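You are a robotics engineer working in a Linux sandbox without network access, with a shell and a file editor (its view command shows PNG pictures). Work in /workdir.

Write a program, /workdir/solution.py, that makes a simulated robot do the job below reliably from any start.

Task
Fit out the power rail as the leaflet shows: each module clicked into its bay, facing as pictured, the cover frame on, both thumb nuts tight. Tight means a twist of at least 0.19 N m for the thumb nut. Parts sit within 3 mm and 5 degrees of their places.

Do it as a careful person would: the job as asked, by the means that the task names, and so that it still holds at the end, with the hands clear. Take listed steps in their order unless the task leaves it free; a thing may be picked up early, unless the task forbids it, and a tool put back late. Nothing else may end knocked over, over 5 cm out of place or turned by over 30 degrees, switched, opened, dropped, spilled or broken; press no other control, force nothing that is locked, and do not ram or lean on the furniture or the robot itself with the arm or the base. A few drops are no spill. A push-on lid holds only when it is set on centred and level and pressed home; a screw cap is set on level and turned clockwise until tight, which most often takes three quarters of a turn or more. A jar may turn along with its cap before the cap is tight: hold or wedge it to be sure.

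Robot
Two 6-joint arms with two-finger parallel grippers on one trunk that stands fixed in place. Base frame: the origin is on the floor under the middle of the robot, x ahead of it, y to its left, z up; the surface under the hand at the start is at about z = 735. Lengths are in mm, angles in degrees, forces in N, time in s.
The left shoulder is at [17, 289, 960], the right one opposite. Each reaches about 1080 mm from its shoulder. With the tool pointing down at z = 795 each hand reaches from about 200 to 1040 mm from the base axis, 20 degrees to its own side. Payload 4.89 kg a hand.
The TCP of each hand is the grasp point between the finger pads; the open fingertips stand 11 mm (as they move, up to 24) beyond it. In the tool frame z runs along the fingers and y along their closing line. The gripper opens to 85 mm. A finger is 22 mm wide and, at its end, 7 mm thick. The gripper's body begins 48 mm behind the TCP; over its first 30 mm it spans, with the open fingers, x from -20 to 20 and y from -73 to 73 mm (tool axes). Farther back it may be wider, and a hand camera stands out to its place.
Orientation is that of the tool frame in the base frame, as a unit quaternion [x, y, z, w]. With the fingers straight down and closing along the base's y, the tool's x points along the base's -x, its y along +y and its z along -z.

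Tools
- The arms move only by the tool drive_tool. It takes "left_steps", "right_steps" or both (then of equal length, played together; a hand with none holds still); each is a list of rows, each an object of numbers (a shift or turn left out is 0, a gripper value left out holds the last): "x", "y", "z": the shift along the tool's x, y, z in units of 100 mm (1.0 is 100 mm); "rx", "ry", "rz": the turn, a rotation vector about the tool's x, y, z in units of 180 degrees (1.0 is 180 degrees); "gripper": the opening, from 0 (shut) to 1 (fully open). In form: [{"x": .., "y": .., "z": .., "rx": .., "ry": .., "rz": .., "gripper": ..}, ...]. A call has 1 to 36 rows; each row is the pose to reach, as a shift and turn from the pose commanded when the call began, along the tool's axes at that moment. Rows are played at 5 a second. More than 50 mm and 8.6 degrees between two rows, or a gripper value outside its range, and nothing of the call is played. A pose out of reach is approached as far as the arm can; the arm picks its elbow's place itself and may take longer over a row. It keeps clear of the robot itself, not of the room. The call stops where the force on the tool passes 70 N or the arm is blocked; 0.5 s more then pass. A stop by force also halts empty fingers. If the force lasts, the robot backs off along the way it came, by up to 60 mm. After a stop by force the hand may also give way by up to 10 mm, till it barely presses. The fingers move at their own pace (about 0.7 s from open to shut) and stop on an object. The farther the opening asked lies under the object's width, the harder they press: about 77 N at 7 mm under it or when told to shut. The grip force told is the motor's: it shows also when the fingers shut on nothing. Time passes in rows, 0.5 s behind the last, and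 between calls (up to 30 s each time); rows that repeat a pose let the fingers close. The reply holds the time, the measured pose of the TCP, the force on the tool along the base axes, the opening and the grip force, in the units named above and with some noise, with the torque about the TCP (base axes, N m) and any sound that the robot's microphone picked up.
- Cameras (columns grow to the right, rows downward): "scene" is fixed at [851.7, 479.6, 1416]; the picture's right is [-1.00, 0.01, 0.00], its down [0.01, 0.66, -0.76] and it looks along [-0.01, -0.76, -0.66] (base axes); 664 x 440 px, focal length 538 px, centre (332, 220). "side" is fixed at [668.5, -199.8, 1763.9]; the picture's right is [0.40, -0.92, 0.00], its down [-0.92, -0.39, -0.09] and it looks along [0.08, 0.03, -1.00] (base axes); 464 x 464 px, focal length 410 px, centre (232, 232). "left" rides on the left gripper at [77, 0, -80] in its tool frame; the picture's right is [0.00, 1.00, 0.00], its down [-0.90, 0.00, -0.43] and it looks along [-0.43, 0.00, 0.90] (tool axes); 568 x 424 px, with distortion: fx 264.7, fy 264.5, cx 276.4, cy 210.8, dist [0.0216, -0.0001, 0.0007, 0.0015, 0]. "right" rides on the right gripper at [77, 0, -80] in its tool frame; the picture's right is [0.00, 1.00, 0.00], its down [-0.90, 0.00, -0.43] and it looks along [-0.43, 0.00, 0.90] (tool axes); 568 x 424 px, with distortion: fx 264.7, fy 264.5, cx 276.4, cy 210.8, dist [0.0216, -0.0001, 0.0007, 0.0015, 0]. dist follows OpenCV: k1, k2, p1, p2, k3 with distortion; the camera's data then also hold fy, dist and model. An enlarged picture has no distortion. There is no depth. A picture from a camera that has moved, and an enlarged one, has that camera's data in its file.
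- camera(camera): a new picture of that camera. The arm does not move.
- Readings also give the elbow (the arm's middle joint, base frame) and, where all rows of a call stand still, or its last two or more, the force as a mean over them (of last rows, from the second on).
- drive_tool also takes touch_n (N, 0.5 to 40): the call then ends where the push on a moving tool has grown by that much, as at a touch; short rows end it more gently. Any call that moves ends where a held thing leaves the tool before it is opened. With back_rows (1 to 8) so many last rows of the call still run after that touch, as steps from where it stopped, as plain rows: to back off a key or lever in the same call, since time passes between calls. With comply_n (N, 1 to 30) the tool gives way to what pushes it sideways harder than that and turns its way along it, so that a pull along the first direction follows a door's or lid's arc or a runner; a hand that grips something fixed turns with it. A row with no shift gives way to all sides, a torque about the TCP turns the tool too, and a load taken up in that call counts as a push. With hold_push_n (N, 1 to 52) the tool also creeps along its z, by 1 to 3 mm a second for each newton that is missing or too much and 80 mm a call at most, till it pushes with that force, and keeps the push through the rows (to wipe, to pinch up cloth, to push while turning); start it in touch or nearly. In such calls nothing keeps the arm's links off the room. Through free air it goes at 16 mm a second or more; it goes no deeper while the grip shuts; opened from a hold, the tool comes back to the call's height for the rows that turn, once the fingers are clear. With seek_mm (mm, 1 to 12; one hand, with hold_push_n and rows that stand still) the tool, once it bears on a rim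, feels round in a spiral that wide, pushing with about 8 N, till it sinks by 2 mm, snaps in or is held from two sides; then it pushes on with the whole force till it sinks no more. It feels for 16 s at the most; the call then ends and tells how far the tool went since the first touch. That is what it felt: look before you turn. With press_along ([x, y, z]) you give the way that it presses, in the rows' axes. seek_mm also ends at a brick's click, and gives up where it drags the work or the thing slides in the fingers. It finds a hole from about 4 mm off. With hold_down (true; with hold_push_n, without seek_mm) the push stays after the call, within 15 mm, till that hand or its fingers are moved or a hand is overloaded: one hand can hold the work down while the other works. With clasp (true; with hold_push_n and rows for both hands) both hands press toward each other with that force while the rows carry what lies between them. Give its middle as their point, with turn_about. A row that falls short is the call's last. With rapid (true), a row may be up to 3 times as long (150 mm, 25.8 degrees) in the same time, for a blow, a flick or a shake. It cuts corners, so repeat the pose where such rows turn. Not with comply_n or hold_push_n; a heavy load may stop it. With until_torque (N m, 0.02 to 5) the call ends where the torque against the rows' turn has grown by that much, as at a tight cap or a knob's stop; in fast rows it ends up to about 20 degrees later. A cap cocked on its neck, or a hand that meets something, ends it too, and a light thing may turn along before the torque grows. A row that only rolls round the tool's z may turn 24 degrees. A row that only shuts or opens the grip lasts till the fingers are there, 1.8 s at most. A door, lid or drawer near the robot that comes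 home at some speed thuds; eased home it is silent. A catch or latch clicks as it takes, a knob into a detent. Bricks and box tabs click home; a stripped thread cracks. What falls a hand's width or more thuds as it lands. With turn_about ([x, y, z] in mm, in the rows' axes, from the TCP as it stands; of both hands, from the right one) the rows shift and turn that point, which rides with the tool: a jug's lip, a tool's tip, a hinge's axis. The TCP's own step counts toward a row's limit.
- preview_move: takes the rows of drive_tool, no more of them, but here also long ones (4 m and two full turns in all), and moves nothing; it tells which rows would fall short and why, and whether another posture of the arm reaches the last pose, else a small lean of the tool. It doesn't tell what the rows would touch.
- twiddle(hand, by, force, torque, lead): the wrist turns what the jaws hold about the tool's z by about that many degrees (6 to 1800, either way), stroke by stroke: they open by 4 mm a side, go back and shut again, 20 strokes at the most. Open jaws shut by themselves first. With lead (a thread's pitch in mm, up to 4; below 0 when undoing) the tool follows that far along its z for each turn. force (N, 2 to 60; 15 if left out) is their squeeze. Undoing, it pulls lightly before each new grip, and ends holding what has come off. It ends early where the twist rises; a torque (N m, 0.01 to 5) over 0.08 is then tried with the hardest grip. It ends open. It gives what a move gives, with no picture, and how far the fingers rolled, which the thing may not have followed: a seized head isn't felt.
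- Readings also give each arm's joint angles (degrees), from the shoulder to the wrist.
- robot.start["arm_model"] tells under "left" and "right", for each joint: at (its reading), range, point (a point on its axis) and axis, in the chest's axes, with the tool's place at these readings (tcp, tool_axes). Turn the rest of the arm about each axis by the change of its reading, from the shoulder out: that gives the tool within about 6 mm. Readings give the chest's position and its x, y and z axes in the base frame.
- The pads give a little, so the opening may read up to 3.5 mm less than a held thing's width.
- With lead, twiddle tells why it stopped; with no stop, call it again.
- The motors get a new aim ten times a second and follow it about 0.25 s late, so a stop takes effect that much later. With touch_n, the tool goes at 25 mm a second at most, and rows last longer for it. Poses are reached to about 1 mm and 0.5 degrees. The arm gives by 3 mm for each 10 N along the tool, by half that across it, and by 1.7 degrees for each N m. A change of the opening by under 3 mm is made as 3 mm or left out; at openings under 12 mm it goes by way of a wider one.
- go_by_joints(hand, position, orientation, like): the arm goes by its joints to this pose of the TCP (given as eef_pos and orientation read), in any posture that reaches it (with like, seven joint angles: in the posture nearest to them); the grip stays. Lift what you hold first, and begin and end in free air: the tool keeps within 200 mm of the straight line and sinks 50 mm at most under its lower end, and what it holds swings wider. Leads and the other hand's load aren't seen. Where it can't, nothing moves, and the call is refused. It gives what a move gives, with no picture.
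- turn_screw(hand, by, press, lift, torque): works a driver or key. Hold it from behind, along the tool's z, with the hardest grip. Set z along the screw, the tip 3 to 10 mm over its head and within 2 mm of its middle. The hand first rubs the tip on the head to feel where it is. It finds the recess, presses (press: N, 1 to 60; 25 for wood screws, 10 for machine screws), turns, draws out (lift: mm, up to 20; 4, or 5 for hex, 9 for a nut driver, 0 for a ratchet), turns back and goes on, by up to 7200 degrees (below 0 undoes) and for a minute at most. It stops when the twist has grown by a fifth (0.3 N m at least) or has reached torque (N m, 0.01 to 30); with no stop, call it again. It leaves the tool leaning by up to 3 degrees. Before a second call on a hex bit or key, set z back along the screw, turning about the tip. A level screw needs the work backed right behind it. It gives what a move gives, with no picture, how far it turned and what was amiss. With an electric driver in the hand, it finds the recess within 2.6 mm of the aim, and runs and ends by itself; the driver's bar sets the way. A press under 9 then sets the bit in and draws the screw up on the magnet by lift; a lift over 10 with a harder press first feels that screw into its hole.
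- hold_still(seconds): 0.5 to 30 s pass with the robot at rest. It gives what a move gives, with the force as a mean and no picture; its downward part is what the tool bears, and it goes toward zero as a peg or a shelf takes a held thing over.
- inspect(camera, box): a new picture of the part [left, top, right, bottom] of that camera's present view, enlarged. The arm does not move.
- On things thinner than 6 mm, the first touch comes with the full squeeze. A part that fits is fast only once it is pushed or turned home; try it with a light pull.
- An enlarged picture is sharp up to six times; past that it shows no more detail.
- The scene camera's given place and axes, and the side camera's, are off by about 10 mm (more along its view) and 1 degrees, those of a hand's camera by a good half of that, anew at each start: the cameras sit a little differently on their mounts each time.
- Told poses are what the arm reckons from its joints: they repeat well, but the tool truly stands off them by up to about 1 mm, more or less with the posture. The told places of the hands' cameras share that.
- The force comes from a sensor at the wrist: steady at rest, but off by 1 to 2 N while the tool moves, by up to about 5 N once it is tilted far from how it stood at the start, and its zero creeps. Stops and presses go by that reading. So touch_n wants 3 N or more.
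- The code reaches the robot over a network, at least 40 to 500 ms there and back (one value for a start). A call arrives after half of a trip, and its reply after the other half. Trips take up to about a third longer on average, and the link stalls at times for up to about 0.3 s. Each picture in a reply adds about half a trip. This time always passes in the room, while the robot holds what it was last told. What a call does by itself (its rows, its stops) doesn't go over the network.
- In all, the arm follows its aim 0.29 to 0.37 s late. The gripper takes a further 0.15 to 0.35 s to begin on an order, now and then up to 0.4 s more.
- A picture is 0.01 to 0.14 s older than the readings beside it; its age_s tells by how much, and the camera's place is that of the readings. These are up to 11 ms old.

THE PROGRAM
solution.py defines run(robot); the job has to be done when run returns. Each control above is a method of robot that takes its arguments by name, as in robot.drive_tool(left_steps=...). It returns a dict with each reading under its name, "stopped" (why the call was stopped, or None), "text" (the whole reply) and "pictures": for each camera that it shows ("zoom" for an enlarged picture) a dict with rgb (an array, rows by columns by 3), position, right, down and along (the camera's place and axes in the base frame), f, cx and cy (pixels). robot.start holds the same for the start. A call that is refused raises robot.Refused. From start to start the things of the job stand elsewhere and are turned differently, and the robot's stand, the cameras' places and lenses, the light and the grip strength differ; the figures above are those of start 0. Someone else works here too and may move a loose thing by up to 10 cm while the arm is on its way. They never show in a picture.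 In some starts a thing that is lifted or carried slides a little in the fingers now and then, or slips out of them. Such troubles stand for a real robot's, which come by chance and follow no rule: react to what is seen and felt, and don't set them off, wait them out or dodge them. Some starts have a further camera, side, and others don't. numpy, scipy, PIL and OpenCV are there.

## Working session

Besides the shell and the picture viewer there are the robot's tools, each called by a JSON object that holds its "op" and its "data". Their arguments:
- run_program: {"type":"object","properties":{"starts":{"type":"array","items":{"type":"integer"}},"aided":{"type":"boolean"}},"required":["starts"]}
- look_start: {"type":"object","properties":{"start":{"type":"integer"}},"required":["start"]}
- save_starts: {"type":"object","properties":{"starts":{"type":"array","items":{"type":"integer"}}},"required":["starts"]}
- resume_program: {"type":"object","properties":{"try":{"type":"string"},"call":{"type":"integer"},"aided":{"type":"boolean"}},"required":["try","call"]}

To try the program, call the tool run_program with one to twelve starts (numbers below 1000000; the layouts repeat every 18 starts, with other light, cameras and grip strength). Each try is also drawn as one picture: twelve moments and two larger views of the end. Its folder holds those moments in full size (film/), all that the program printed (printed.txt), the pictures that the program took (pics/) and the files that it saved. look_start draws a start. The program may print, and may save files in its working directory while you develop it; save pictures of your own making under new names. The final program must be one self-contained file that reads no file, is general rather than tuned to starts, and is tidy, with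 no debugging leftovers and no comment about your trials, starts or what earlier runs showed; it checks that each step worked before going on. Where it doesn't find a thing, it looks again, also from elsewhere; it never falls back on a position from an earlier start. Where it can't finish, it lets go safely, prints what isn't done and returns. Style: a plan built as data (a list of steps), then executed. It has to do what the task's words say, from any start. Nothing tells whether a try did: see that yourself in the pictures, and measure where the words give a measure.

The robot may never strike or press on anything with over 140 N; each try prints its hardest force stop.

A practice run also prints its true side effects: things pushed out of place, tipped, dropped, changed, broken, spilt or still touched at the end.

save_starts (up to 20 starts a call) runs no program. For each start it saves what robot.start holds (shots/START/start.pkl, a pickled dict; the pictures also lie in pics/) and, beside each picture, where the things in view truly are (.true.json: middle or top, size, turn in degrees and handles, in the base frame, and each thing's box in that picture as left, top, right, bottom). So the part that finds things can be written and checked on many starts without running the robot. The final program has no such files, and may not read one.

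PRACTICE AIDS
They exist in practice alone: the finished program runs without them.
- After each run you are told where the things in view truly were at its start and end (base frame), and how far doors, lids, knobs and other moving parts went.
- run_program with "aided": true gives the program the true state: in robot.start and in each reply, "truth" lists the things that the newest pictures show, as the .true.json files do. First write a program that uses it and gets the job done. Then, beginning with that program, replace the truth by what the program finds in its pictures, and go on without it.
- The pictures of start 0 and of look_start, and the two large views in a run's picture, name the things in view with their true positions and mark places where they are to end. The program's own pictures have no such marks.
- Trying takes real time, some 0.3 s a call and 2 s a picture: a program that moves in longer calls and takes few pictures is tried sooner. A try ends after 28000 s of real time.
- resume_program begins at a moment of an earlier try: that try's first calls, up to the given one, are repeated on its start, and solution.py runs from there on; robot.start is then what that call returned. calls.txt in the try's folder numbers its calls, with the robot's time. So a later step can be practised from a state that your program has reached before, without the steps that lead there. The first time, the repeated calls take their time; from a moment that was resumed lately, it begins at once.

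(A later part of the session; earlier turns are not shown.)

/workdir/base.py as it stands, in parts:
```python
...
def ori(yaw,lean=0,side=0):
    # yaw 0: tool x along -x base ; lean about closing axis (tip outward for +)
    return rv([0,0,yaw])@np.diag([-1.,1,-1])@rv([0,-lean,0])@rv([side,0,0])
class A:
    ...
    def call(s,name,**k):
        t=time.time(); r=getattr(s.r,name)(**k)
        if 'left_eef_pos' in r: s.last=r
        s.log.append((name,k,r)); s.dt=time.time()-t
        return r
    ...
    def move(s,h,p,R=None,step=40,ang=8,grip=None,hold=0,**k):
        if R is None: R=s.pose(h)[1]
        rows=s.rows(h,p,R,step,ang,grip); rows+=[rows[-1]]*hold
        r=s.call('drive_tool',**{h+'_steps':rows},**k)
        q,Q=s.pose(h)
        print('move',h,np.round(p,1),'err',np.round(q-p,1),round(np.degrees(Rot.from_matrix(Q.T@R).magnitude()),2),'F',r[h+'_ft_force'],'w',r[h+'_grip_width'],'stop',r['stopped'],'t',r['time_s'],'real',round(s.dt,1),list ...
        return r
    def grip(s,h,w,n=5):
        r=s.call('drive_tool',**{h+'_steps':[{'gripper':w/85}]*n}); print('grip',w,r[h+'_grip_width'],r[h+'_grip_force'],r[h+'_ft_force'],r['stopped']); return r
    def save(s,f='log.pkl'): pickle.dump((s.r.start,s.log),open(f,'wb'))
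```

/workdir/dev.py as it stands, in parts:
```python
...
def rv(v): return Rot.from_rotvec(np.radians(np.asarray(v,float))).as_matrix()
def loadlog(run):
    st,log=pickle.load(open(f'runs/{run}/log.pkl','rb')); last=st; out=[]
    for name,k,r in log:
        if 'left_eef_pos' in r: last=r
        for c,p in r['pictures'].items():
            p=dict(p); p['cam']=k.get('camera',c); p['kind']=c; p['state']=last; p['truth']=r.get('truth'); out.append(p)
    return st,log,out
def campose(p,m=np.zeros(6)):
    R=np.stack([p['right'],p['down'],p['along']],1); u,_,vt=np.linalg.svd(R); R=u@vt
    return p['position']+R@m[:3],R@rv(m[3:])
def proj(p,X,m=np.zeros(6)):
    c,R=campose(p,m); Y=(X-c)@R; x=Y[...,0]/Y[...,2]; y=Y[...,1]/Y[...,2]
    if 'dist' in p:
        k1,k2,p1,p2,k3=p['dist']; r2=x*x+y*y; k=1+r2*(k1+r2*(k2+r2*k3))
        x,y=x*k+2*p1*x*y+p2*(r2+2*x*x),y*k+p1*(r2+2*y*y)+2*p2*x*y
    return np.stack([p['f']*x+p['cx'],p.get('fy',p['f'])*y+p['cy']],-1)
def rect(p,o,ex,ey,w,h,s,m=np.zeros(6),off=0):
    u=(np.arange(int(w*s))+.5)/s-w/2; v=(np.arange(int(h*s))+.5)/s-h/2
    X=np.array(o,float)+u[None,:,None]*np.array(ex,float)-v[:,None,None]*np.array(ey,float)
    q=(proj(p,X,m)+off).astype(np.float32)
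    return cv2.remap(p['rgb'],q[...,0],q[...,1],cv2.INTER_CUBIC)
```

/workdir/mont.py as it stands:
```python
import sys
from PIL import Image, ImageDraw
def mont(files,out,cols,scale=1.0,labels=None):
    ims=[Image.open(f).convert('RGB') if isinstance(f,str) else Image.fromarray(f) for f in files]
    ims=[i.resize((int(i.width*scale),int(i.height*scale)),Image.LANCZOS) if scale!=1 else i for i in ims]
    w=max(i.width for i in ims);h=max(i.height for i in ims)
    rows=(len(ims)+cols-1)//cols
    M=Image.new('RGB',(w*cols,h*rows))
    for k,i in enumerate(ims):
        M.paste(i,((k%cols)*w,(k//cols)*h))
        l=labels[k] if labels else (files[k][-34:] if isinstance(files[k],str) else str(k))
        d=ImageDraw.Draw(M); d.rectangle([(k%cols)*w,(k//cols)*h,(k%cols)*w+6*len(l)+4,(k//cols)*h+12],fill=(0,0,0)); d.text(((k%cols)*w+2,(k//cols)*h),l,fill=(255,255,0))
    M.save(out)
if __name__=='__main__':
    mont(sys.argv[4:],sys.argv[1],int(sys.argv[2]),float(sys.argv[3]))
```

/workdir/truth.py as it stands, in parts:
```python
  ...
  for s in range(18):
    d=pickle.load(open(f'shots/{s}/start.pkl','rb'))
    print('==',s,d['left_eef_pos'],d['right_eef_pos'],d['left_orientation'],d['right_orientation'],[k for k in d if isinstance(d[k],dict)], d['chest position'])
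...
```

View /workdir/v/a.png

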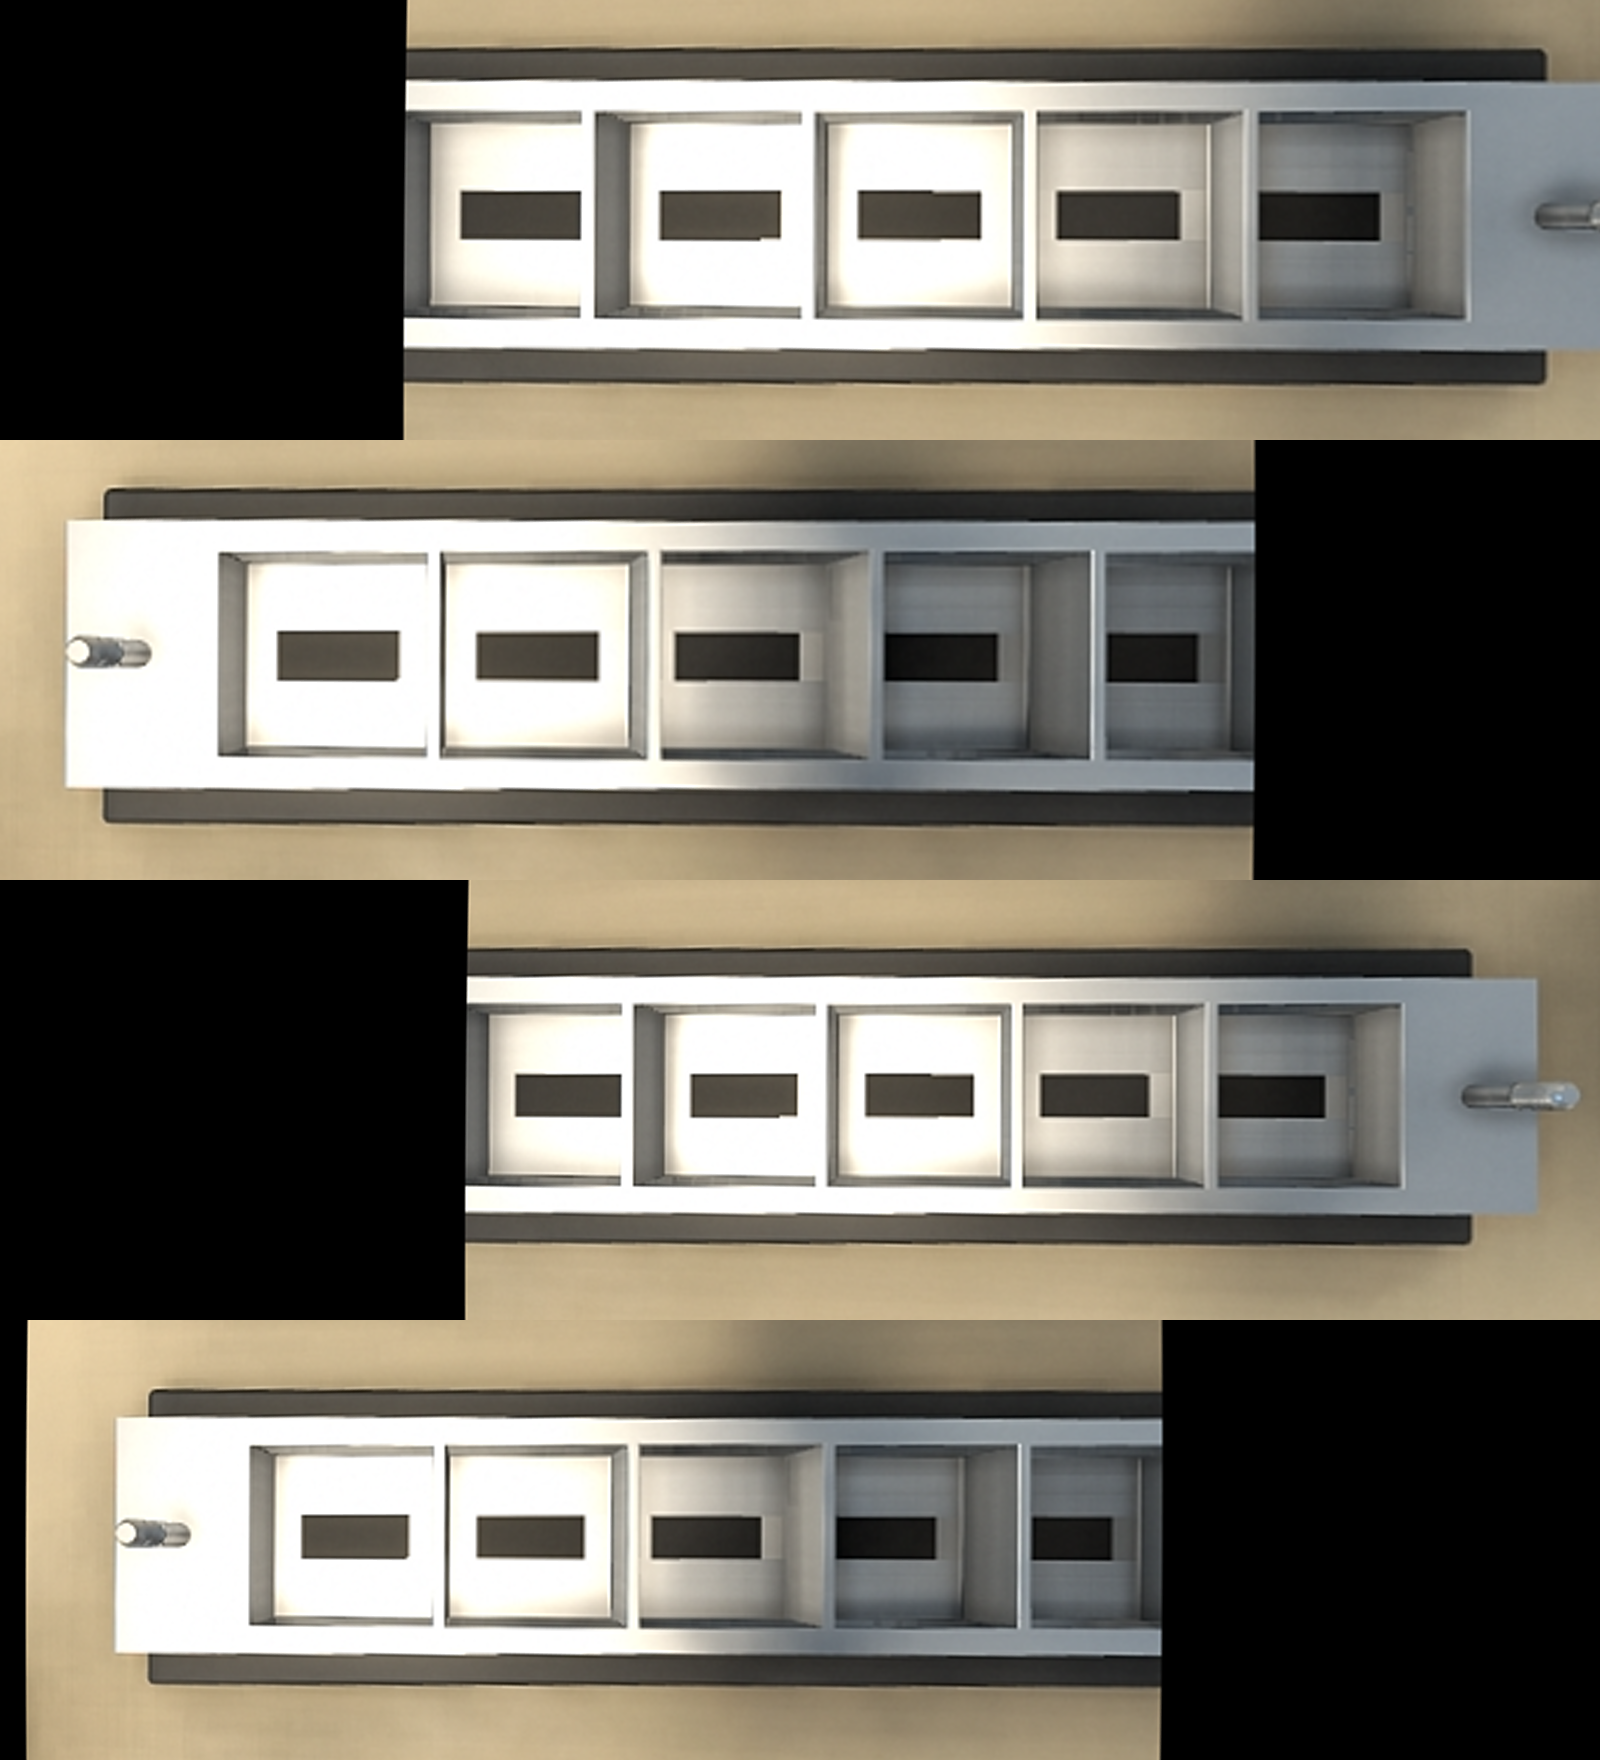

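```bash
cd /workdir; cat > fit1.py <<'E'
from dev import *
st,log,P=loadlog('003_start0')
V=[p for p in P if p['cam']=='right'][:11]
names='pitch sl sw zf bay bayw zt L W zb BL BW'.split()
d0=np.array([49,30,12,751,45,45,775,352,58,749,360,84.])
def rectpts(cx,cy,z,l,w,n,m):
    X=[];N=[]
    for s in(-1,1):
        for t in np.linspace(-.4,.4,n): X.append([cx+t*l,cy+s*w/2,z]);N.append([0,s,0])
        for t in np.linspace(-.35,.35,m): X.append([cx+s*l/2,cy+t*w,z]);N.append([s,0,0])
    return np.array(X),np.array(N,float)
def model(d):
    pitch,sl,sw,zf,bay,bayw,zt,L,W,zb,BL,BW=d
    X=[];N=[];K=[];B=[]
    for i in range(6):
        c=(i-2.5)*pitch
        for k,a in ((0,rectpts(c,0,zf,sl,sw,8,4)),(1,rectpts(c,0,zt,bay,bayw,6,6))):
            X.append(a[0]);N.append(a[1]);K+=[k]*len(a[0]);B+=[c]*len(a[0])
    for k,a in ((2,rectpts(0,0,zt,L,W,30,8)),(3,rectpts(0,0,zb,BL,BW,30,2))):
        X.append(a[0]);N.append(a[1]);K+=[k]*len(a[0]);B+=[0]*len(a[0])
    return np.vstack(X),np.vstack(N),np.array(K),np.array(B)
def world(X,x): return X@rv([0,0,-90+x[2]]).T+[923+x[0],-165+x[1],0]
x=np.r_[np.zeros(3),np.zeros(6),d0,0,0]
def pr(p,X,x): return proj(p,X,x[3:9])+(x[-2:] if 'dist' in p else -0.5)
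for rad in (4,3,2,1.2,1,1):
    obs=[]
    X,N,K,B=model(x[9:-2]); Xw=world(X,x); Tw=np.cross([0,0,1],N)@rv([0,0,-90]).T; Nw=N@rv([0,0,-90]).T
    for p in V:
        c,R=campose(p,x[3:9]); cl=(c-[923,-165,0])@rv([0,0,-90]); u=pr(p,Xw,x); t=pr(p,Xw+Tw*.5,x)-u; sc=np.linalg.norm(t,axis=1)*2; t/=np.linalg.norm(t,axis=1)[:,None]; n=np.c_[-t[:,1],t[:,0]]
        n*=np.sign(((pr(p,Xw+Nw*.5,x)-u)*n).sum(1))[:,None]
        h=X+(cl-X)*((x[15]-X[:,2])/(cl[2]-X[:,2]))[:,None]
        vis=np.where(K==0,(abs(h[:,0]-B)<20)&(abs(h[:,1])<20),True)&np.where(K==3,(abs(h[:,0])>180)|(abs(h[:,1])>33),True)
        H,W=p['rgb'].shape[:2]; vis&=(u[:,0]>8)&(u[:,0]<W-8)&(u[:,1]>8)&(u[:,1]<H-8)
        if 'dist' in p: vis&=~((u[:,1]>272)&((u[:,0]<195)|(u[:,0]>370)))
        if rad>2.5: vis&=(K==0)|(K==3)
        g=cv2.GaussianBlur(p['rgb'].astype(np.float32).mean(2),(0,0),.7)
        s=np.linspace(-1,1,41)[None]*(rad*sc)[:,None]
        f=lambda o: map_coordinates(g,[u[:,1,None]+(s+o)*n[:,1,None],u[:,0,None]+(s+o)*n[:,0,None]],order=1)
        G=f(.7)-f(-.7); G=np.where(((K==0)|(K==3))[:,None],G,abs(G)); j=G.argmax(1); vis&=(G.max(1)>8)&(j>0)&(j<40)
        e=u+n*s[np.arange(len(s)),j][:,None]
        obs.append((p,vis,e[vis],n[vis],sc[vis]))
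    def res(x):
        Xw=world(model(x[9:-2])[0],x)
        return np.concatenate([((pr(p,Xw[v],x)-e)*n).sum(1)/sc for p,v,e,n,sc in obs]+[(x[9:-2]-d0)*.02,x[-2:]*.02,(x[-4:-2]-d0[-2:])*5])
    r=least_squares(res,x,loss='soft_l1',f_scale=.2); x=r.x
    print(np.round(x[:9],2),dict(zip(names,np.round(x[9:-2],2).tolist())),x[-2:],np.median(abs(r.fun)),len(r.fun))
for p,v,e,n,sc in obs:
    rr=((pr(p,world(model(x[9:-2])[0],x)[v],x)-e)*n).sum(1)/sc
    if len(rr): print(p['kind'],len(rr),np.round(np.linalg.lstsq(n,rr,rcond=None)[0],2),np.round(np.median(abs(rr)),2))
np.save('m0.npy',x)
E
python3 fit1.py
```

```text
[ 0.92  1.44  0.13 -1.96 -1.08 -2.3  -0.07  0.45 -0.18] {'pitch': 49.47, 'sl': 30.65, 'sw': 12.34, 'zf': 752.14, 'bay': 45.0, 'bayw': 45.0, 'zt': 775.0, 'L': 352.0, 'W': 58.0, 'zb': 753.58, 'BL': 360.02, 'BW': 83.87} [-0.47724634 -0.53738253] 0.1259909736868752 506
[ 1.97  2.21  0.13 -0.49 -3.13  1.4  -0.13  0.33 -0.2 ] {'pitch': 49.89, 'sl': 31.07, 'sw': 12.54, 'zf': 745.77, 'bay': 45.0, 'bayw': 45.0, 'zt': 775.0, 'L': 352.0, 'W': 58.0, 'zb': 750.46, 'BL': 360.01, 'BW': 83.53} [-0.47629464 -0.59296807] 0.14100754029808507 599
[ 2.68  2.63  0.08  0.55 -3.33  1.47  0.04  0.23 -0.16] {'pitch': 49.95, 'sl': 32.67, 'sw': 12.85, 'zf': 740.88, 'bay': 45.37, 'bayw': 45.29, 'zt': 775.51, 'L': 352.42, 'W': 58.03, 'zb': 747.99, 'BL': 360.03, 'BW': 84.48} [-0.50154621 -0.55732456] 0.1534004171499788 1162
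[ 2.62  2.55  0.04  0.35 -2.67  0.69  0.18  0.28 -0.11] {'pitch': 49.86, 'sl': 31.75, 'sw': 12.6, 'zf': 745.18, 'bay': 45.42, 'bayw': 45.24, 'zt': 776.53, 'L': 352.14, 'W': 58.13, 'zb': 748.17, 'BL': 360.01, 'BW': 84.72} [-0.49779017 -0.34116254] 0.12728275132202002 1276
[ 2.58  2.52  0.05  0.26 -2.62  0.71  0.18  0.3  -0.11] {'pitch': 49.79, 'sl': 31.54, 'sw': 12.53, 'zf': 746.13, 'bay': 45.57, 'bayw': 45.21, 'zt': 776.68, 'L': 352.04, 'W': 58.09, 'zb': 748.32, 'BL': 360.01, 'BW': 84.66} [-0.47602324 -0.34832242] 0.12574661843579732 1266
[ 2.55  2.49  0.05  0.28 -2.58  0.67  0.18  0.28 -0.11] {'pitch': 49.76, 'sl': 31.53, 'sw': 12.52, 'zf': 746.33, 'bay': 45.66, 'bayw': 45.19, 'zt': 776.75, 'L': 352.0, 'W': 58.07, 'zb': 748.4, 'BL': 360.01, 'BW': 84.64} [-0.47945855 -0.34828692] 0.14118702758389012 1278
right 185 [0.02 0.05] 0.16
right 136 [0.05 0.1 ] 0.13
zoom 40 [ 0.05 -0.02] 0.15
right 229 [-0.04 -0.27] 0.11
zoom 110 [-0.03 -0.37] 0.1
right 226 [0.04 0.17] 0.14
zoom 106 [0.02 0.15] 0.09
right 146 [-0.21 -0.07] 0.15
zoom 43 [-0.21  0.04] 0.05
right 41 [ 0.22 -0.15] 0.21
```

```bash
cd /workdir; python3 - <<'E'
from dev import *
ims=[]
for s,c,o in ((0,'scene',(900,-200)),(3,'scene',(900,-250)),(6,'scene',(900,-200)),(0,'side',(900,-200)),(5,'right',(900,-200)),(6,'side',(900,-200))):
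    d=pickle.load(open(f'shots/{s}/start.pkl','rb')); p=d['pictures'][c]
    im=rect(p,[o[0],o[1],735],[0,-1,0],[1,0,0],1300,1000,.5).copy()
    for k in range(-600,601,100):
        cv2.line(im,(int((650+k)*.5),0),(int((650+k)*.5),8),(255,255,0)); cv2.putText(im,str(-200-k),(int((650+k)*.5)-14,20),0,.35,(255,0,255))
    for k in range(-400,401,100):
        cv2.line(im,(0,int((500-k)*.5)),(8,int((500-k)*.5)),(255,255,0)); cv2.putText(im,str(900+k),(10,int((500-k)*.5)+4),0,.35,(255,0,255))
    ims.append(im)
from mont import mont
mont(ims,'v/a.png',3)
E
python3 mont.py v/b.png 3 1.3 shots/{1,4,10,15,16,17}/pics/000_side.png
```

```text
(no output)
```

View /workdir/v/a.png

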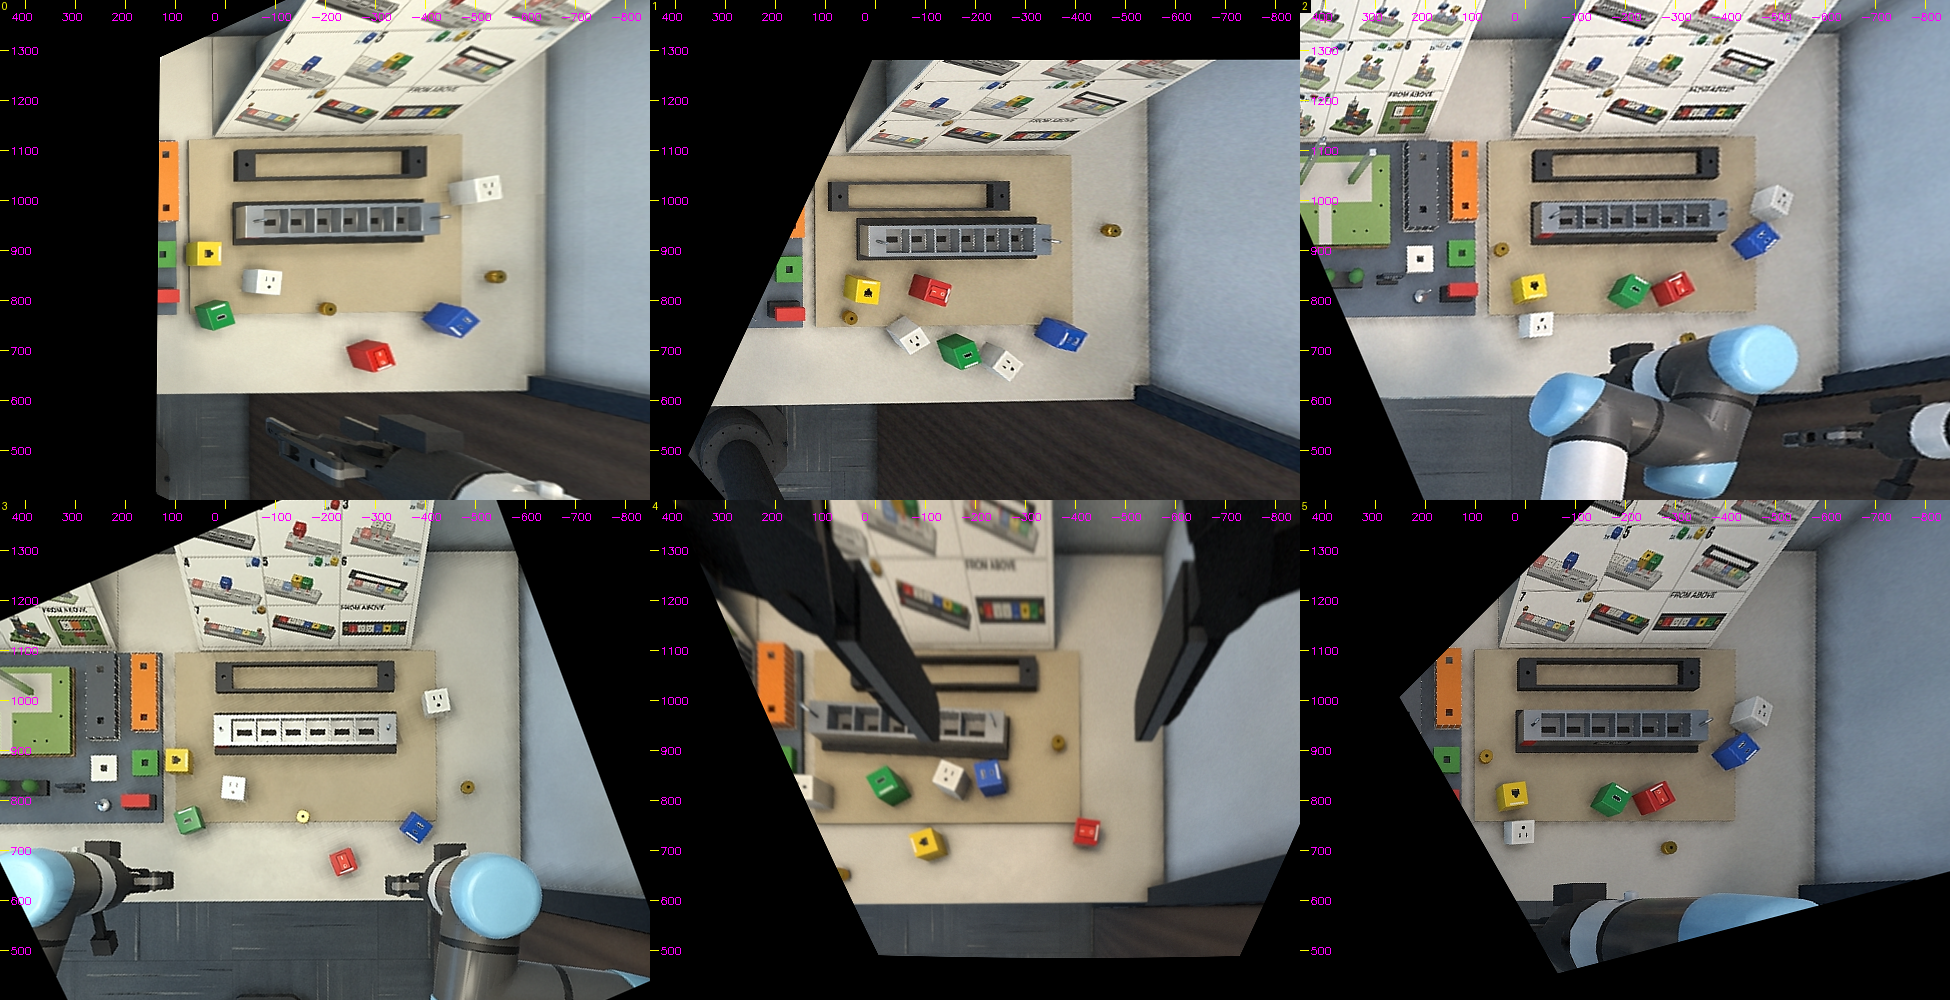

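View /workdir/v/b.png

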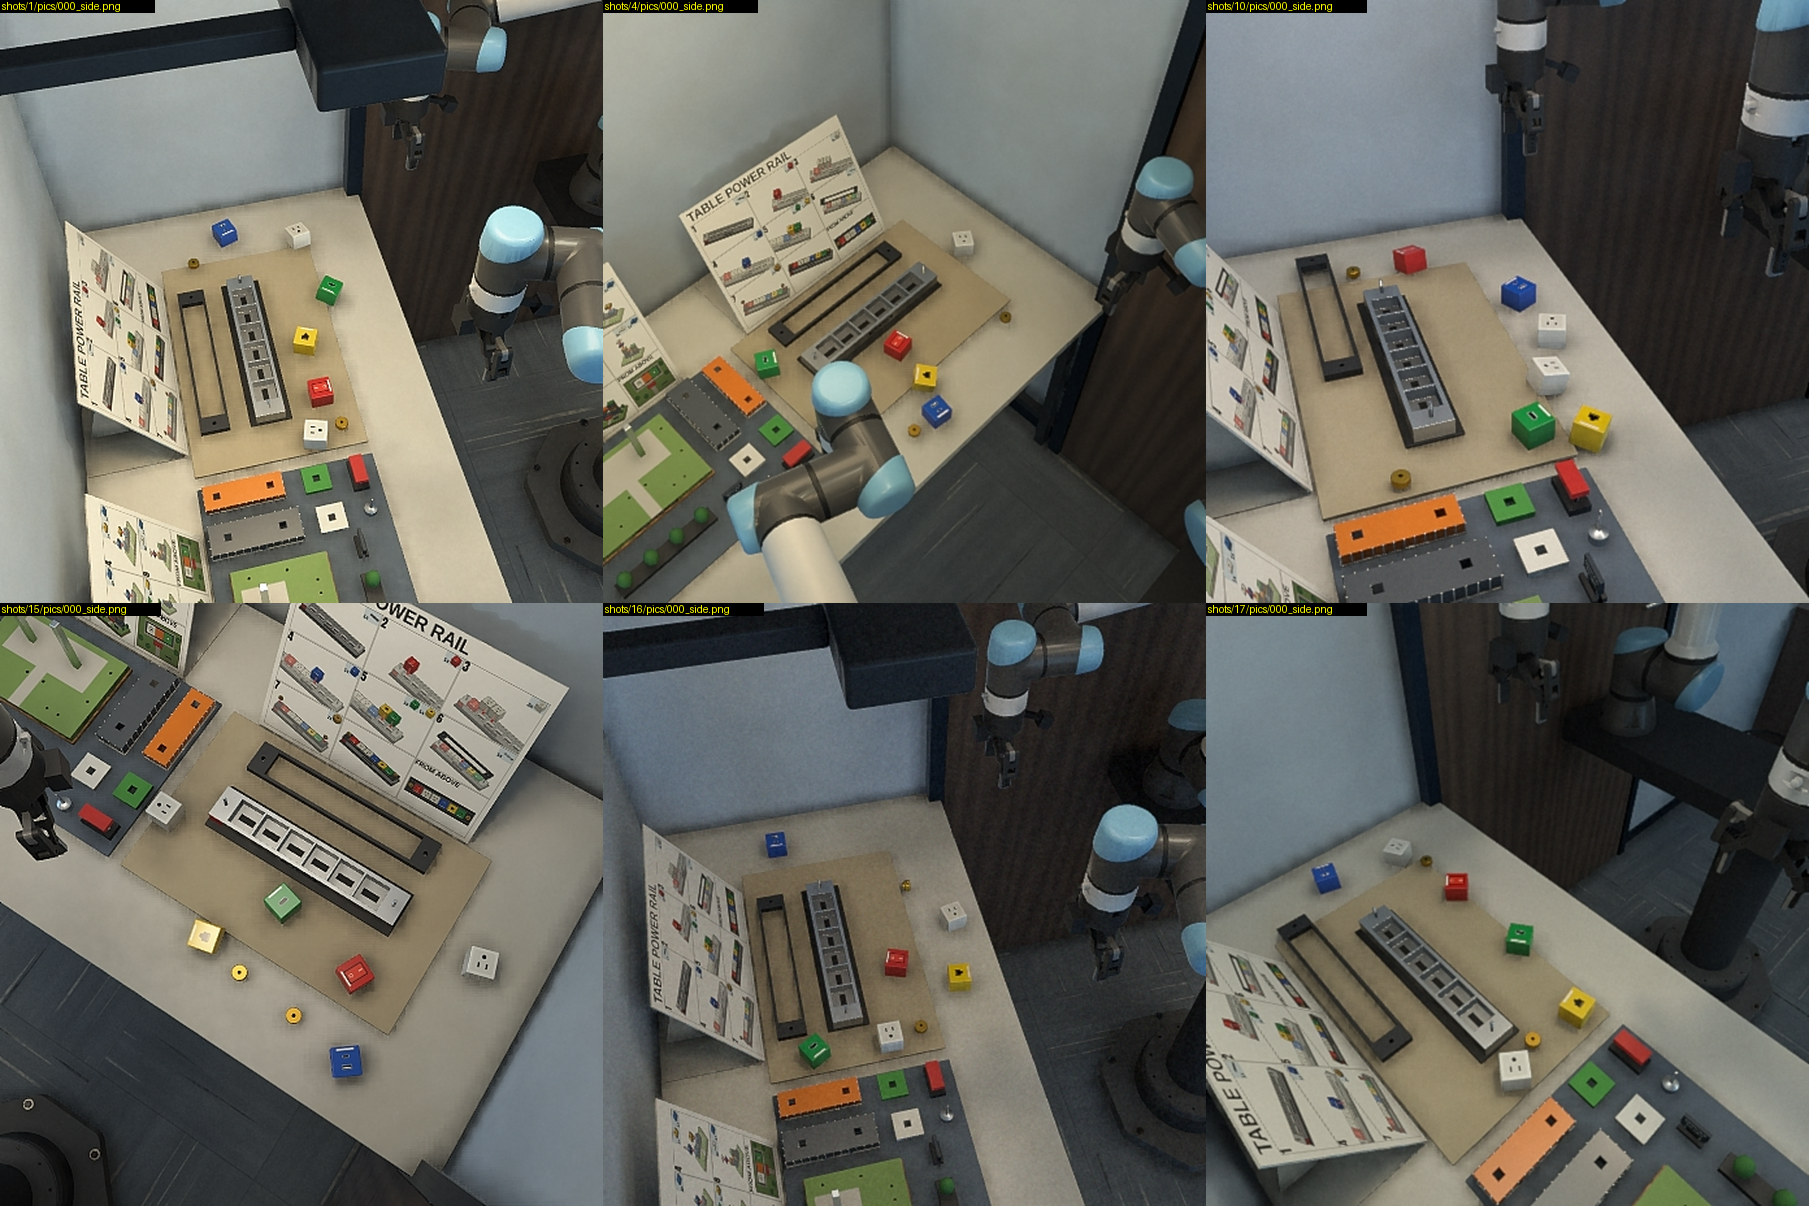

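```bash
cd /workdir; cat >> base.py <<'E'
def ik(h,p,R):
    s=1 if h=='right' else -1
    B=np.array([60,-420*s,960.]); z=R[:,2]; W=np.array(p)-242*z-B
    r=np.hypot(W[0],W[1]); psi=np.arctan2(W[1],W[0])-s*np.arcsin(min(1,133.3/r))
    u=np.array([np.cos(psi),np.sin(psi),0]); v=np.array([-u[1],u[0],0]); e=np.cross(z,v); e/=np.linalg.norm(e)
    P=W-100*e; a,b=P@u,P[2]; c=(a*a+b*b-425**2-392.2**2)/(2*425*392.2)
    if c>1: return None
    q4=np.arccos(c); q2=np.arctan2(a,b)-np.arctan2(392.2*np.sin(q4),425+392.2*np.cos(q4))
    q5=q2+q4+np.pi/2-np.arctan2(e@u,e[2]); q6=np.arccos(s*z@v)
    q7=s*np.arctan2(np.cross(-e,R[:,0])@z,-e@R[:,0])
    return np.degrees([s*psi,q2,0,q4,q5,q6,q7])
def view(t,R,d,up=0):
    al=R@np.array([-.43,0,.903]); dn=R@np.array([-.903,0,-.43])
    return np.array(t)-d*al+up*dn-R@np.array([77,0,-80])
E
cat > t2.py <<'E'
def run(robot):
    a=A(robot)
    def go(h,p,R):
        q=ik(h,p,R); print('ik',q if q is None else q.round(1))
        if q is None or q[3]<10: print('skip'); return False
        a.move(h,p,R,hold=2); return True
    a.move('left',[560,200,1000],ori(0))
    for t,R,d in (((923,-165,760),ori(0,-5),330),((923,-165,760),ori(0,10),260),((923,-260,760),ori(0,-5),200),((923,-260,760),ori(45,0),200),((923,-260,760),ori(90,0),200),((923,-165,760),ori(90,0,-10),240),((923,-240,760),ori(140,0),200),((923,-240,760),ori(60,0),240),((923,-140,760),ori(0,5),200),((923,-165,760),ori(-45,0),220),((923,-200,760),ori(-90,0),200),((923,-200,760),ori(-130,0),200),((923,-165,760),ori(-60,0),240),((1020,-200,760),ori(0,15),240)):
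        if go('right',view(t,R,d),R): a.call('camera',camera='right')
    for t,R in (((975,-420,781),ori(-50,0)),((757,-159,759),ori(0,-10)),((811,-27,781),ori(0,-10)),((865,81,781),ori(20,5)),((750,61,781),ori(0,-10)),((667,-238,773),ori(0,-10)),((734,-380,778),ori(-30,-10))):
        if go('right',view(t,R,190),R):
            a.call('camera',camera='right'); a.call('inspect',camera='right',box=[206,158,346,263])
    go('right',[700,-120,950],ori(0))
    R=ori(-90,60)
    go('left',[650,130,1000],ori(-45,30))
    go('left',view([700,-120,1030],R,330),R); a.call('camera',camera='left')
    go('right',[700,-120,950],ori(90)); a.call('camera',camera='left')
    for w in (60,44,26,0):
        a.grip('right',w); a.call('camera',camera='left'); a.call('camera',camera='right')
    go('right',[700,-120,950],ori(0));go('right',[700,-120,950],ori(-90)); a.call('camera',camera='left')
    a.save()
E
cat base.py t2.py > solution.py; python3 - <<'E'
from base import *
print(ik('right',[923,-240,850],ori(-90,-20)),ik('right',[757,-159,830],ori(0,-20)),ik('left',[640.5,89.3,989.5],ori(0)))
R=ori(-90,60);p=view([700,-120,1030],R,330);print(p,R[:,2],ik('left',p,R))
E
```

```text
[ -2.4010331   61.8151099    0.          40.22403578 101.16556455
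  70.01830715  87.44507198] [ 9.17685344 53.9409913   0.         53.71312287 87.89015771 86.87318174
  8.63201858] [ 18.1602105  24.9582414   0.         81.9109519 106.8691933  90.
  18.1602105]
[ 700.          101.23487777 1082.78995129] [ 1.92296269e-16 -8.66025404e-01 -5.00000000e-01] [ -2.16621168  23.44714956   0.          87.40143952 107.10283973
  30.07084242 -94.3262482 ]
```

```bash
cd /workdir; sed -i 's/((975,-420,781),ori(-50,0))/((975,-420,781),ori(-45,18))/' t2.py; cat base.py t2.py > solution.py
```

```text
(no output)
```

{"op": "run_program", "data": {"starts": [0], "aided": true}}

```text
start 0: the program ran to its end; ended at 91 s after 66 calls; force stops 0; side effects: none; picture: runs/004_start0/film.png
truly, at the start (base frame, mm): power rail middle [923.0, -165.0, 772.0], turned -90.0 degrees; cover frame middle [1033.0, -165.0, 750.0], turned -90.0 degrees; red switch module middle [667.0, -238.0, 754.0], turned -70.0 degrees; white outlet module middle [811.0, -27.0, 762.0], turned -96.0 degrees; white outlet module middle [975.0, -420.0, 762.0], turned -81.0 degrees; blue charger module middle [734.0, -380.0, 759.0], turned -125.0 degrees; yellow network module middle [865.0, 81.0, 762.0], turned -1.0 degrees; green video module middle [750.0, 61.0, 762.0], turned 108.0 degrees; thumb nut middle [757.0, -159.0, 751.0], turned 2.0 degrees; thumb nut middle [814.0, -486.0, 743.0], turned -24.0 degrees; red porch middle [788.0, 162.0, 761.0], turned -90.0 degrees; mast middle [783.0, 233.0, 768.0], turned 0.0 degrees; green roof middle [866.0, 152.0, 748.0], turned -90.0 degrees; site sign middle [818.0, 295.0, 762.0], turned -90.0 degrees; white roof middle [856.0, 233.0, 748.0], turned -90.0 degrees; model tree middle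 [818.0, 365.0, 769.0], turned -90.0 degrees
truly, at the end (base frame, mm): power rail middle [923.0, -165.0, 772.0], turned -90.0 degrees; cover frame middle [1033.0, -165.0, 750.0], turned -90.0 degrees; red switch module middle [667.0, -238.0, 754.0], turned -70.0 degrees; white outlet module middle [811.0, -27.0, 762.0], turned -96.0 degrees; white outlet module middle [975.0, -420.0, 762.0], turned -81.0 degrees; blue charger module middle [734.0, -380.0, 759.0], turned -125.0 degrees; yellow network module middle [865.0, 81.0, 762.0], turned -1.0 degrees; green video module middle [750.0, 61.0, 762.0], turned 108.0 degrees; thumb nut middle [757.0, -159.0, 751.0], turned 2.0 degrees; thumb nut middle [814.0, -486.0, 743.0], turned -24.0 degrees; beige work board middle [918.0, -165.0, 739.0], turned -90.0 degrees; red porch middle [788.0, 162.0, 761.0], turned -90.0 degrees; mast middle [783.0, 233.0, 768.0], turned 0.0 degrees; green roof middle [866.0, 152.0, 748.0], turned -90.0 degrees; site sign middle [818.0, 295.0, 762.0], turned -90.0 degrees; white roof middle [856.0, 233.0, 748.0], turned -90.0 degrees
.3, 39.5]
ik [  9.5  48.3   0.   62.2 100.6  88.4   9.4]
move right [ 768.3 -159.   850. ] err [ 0.  -0.2  0.3] 0.36 F [0.5, -0.1, 0.3] w 85.3 stop None t 46.3 real 5.9 [] [9.5, 48.5, 0.0, 61.8, 100.1, 88.4, 9.4]
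ik [17.5 68.2  0.  20.6 79.2 87.  17.2]
move right [822.3 -27.  872. ] err [-0.3  0.5  0.2] 0.12 F [-0.3, 0.1, 1.0] w 85.3 stop None t 49.0 real 4.5 [] [17.4, 68.1, 0.0, 20.6, 79.3, 86.9, 17.2]
ik None
skip
ik [24.2 64.8  0.  27.3 83.  85.9 23.9]
move right [761.3  61.  872. ] err [-0.4 -0.2 -0.4] 0.13 F [0.0, -0.3, 0.0] w 85.3 stop None t 51.6 real 4.4 [] [24.2, 64.6, 0.0, 27.7, 83.3, 86.0, 23.9]
ik [  4.2  33.3   0.   86.6 109.9  89.3   4.1]
move right [ 678.3 -238.   864. ] err [ 0.9 -0.1  1.2] 0.13 F [0.7, 1.1, 0.9] w 85.3 stop None t 55.2 real 6.2 [] [4.1, 33.3, 0.0, 86.4, 109.8, 89.3, 4.0]
ik [ -9.6  37.3   0.   79.  107.   86.5  20.1]
move right [ 743.8 -385.6  869. ] err [-8.  19.2 -0.4] 3.65 F [-0.3, 0.7, 0.3] w 85.3 stop stopped in row 7 (right hand): the arm was blocked (forearm on something outside); the commanded pose is now the measured one t 57.8 real 4.6 [] [-8.1, 36.6, 0.0, 80.3, 107.4, 86.8, 18.0]
ik [ 14.2  31.8   0.   77.5 109.2  90.   14.2]
move right [ 700 -120  950] err [ 0.1 -0.4 -1. ] 0.16 F [-0.4, -0.9, -0.2] w 85.3 stop None t 61.1 real 6.0 [] [14.1, 31.8, 0.0, 77.5, 109.3, 89.9, 14.1]
ik [  7.9  13.9   0.  107.5 146.2  72.4 -33.2]
move left [ 650  130 1000] err [-0.5 -0.2 -0.4] 0.23 F [-0.8, 1.5, -0.7] w 85.3 stop None t 63.8 real 5.8 [] [7.8, 13.9, 0.0, 107.5, 146.1, 72.4, -33.2]
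ik [ -2.2  23.4   0.   87.4 107.1  30.1 -94.3]
move left [ 700.   101.2 1082.8] err [0.2 0.1 0.2] 0.41 F [-0.1, 1.0, -2.5] w 85.3 stop None t 66.5 real 5.9 [] [-2.2, 23.6, 0.0, 87.0, 106.2, 30.2, -95.2]
ik [ 14.2  31.8   0.   77.5 109.2  90.  -75.8]
move right [ 700 -120  950] err [ 0.  -0.4 -0.5] 0.2 F [-0.1, 0.0, -0.3] w 85.3 stop None t 70.5 real 6.7 [] [14.2, 31.9, 0.0, 77.4, 109.1, 90.0, -75.7]
grip 60 60.3 0.2 [0.1, 0.0, -0.2] None
grip 44 44.5 0.1 [0.0, -0.1, -0.4] None
grip 26 26.5 0.1 [0.1, 0.0, -0.3] None
grip 0 0.0 56.7 [-0.1, -0.2, -0.2] None
ik [ 14.2  31.8   0.   77.5 109.2  90.   14.2]
move right [ 700 -120  950] err [0.  0.6 0.7] 0.16 F [-0.1, 0.3, 0.8] w 0.0 stop None t 86.4 real 10.3 [] [14.2, 31.8, 0.0, 77.3, 109.1, 89.9, 14.1]
ik [ 14.2  31.8   0.   77.5 109.2  90.  104.2]
move right [ 700 -120  950] err [ 0.2 -0.2 -0.1] 0.26 F [0.1, 0.1, -0.3] w 0.0 stop None t 90.1 real 10.2 [] [14.2, 31.9, 0.0, 77.2, 109.0, 90.3, 104.2]
```

```bash
cd /workdir; grep -n -i "skip\|stopped" runs/004_start0/printed.txt; python3 mont.py v/a.png 3 1.15 runs/004_start0/pics/0[1-9]*left.png;  python3 mont.py v/b.png 3 1 runs/004_start0/pics/*zoom*.png
```

```text
13:skip
37:skip
43:move right [ 743.8 -385.6  869. ] err [-8.  19.2 -0.4] 3.65 F [-0.3, 0.7, 0.3] w 85.3 stop stopped in row 7 (right hand): the arm was blocked (forearm on something outside); the commanded pose is now the measured one t 57.8 real 4.6 [] [-8.1, 36.6, 0.0, 80.3, 107.4, 86.8, 18.0]
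```

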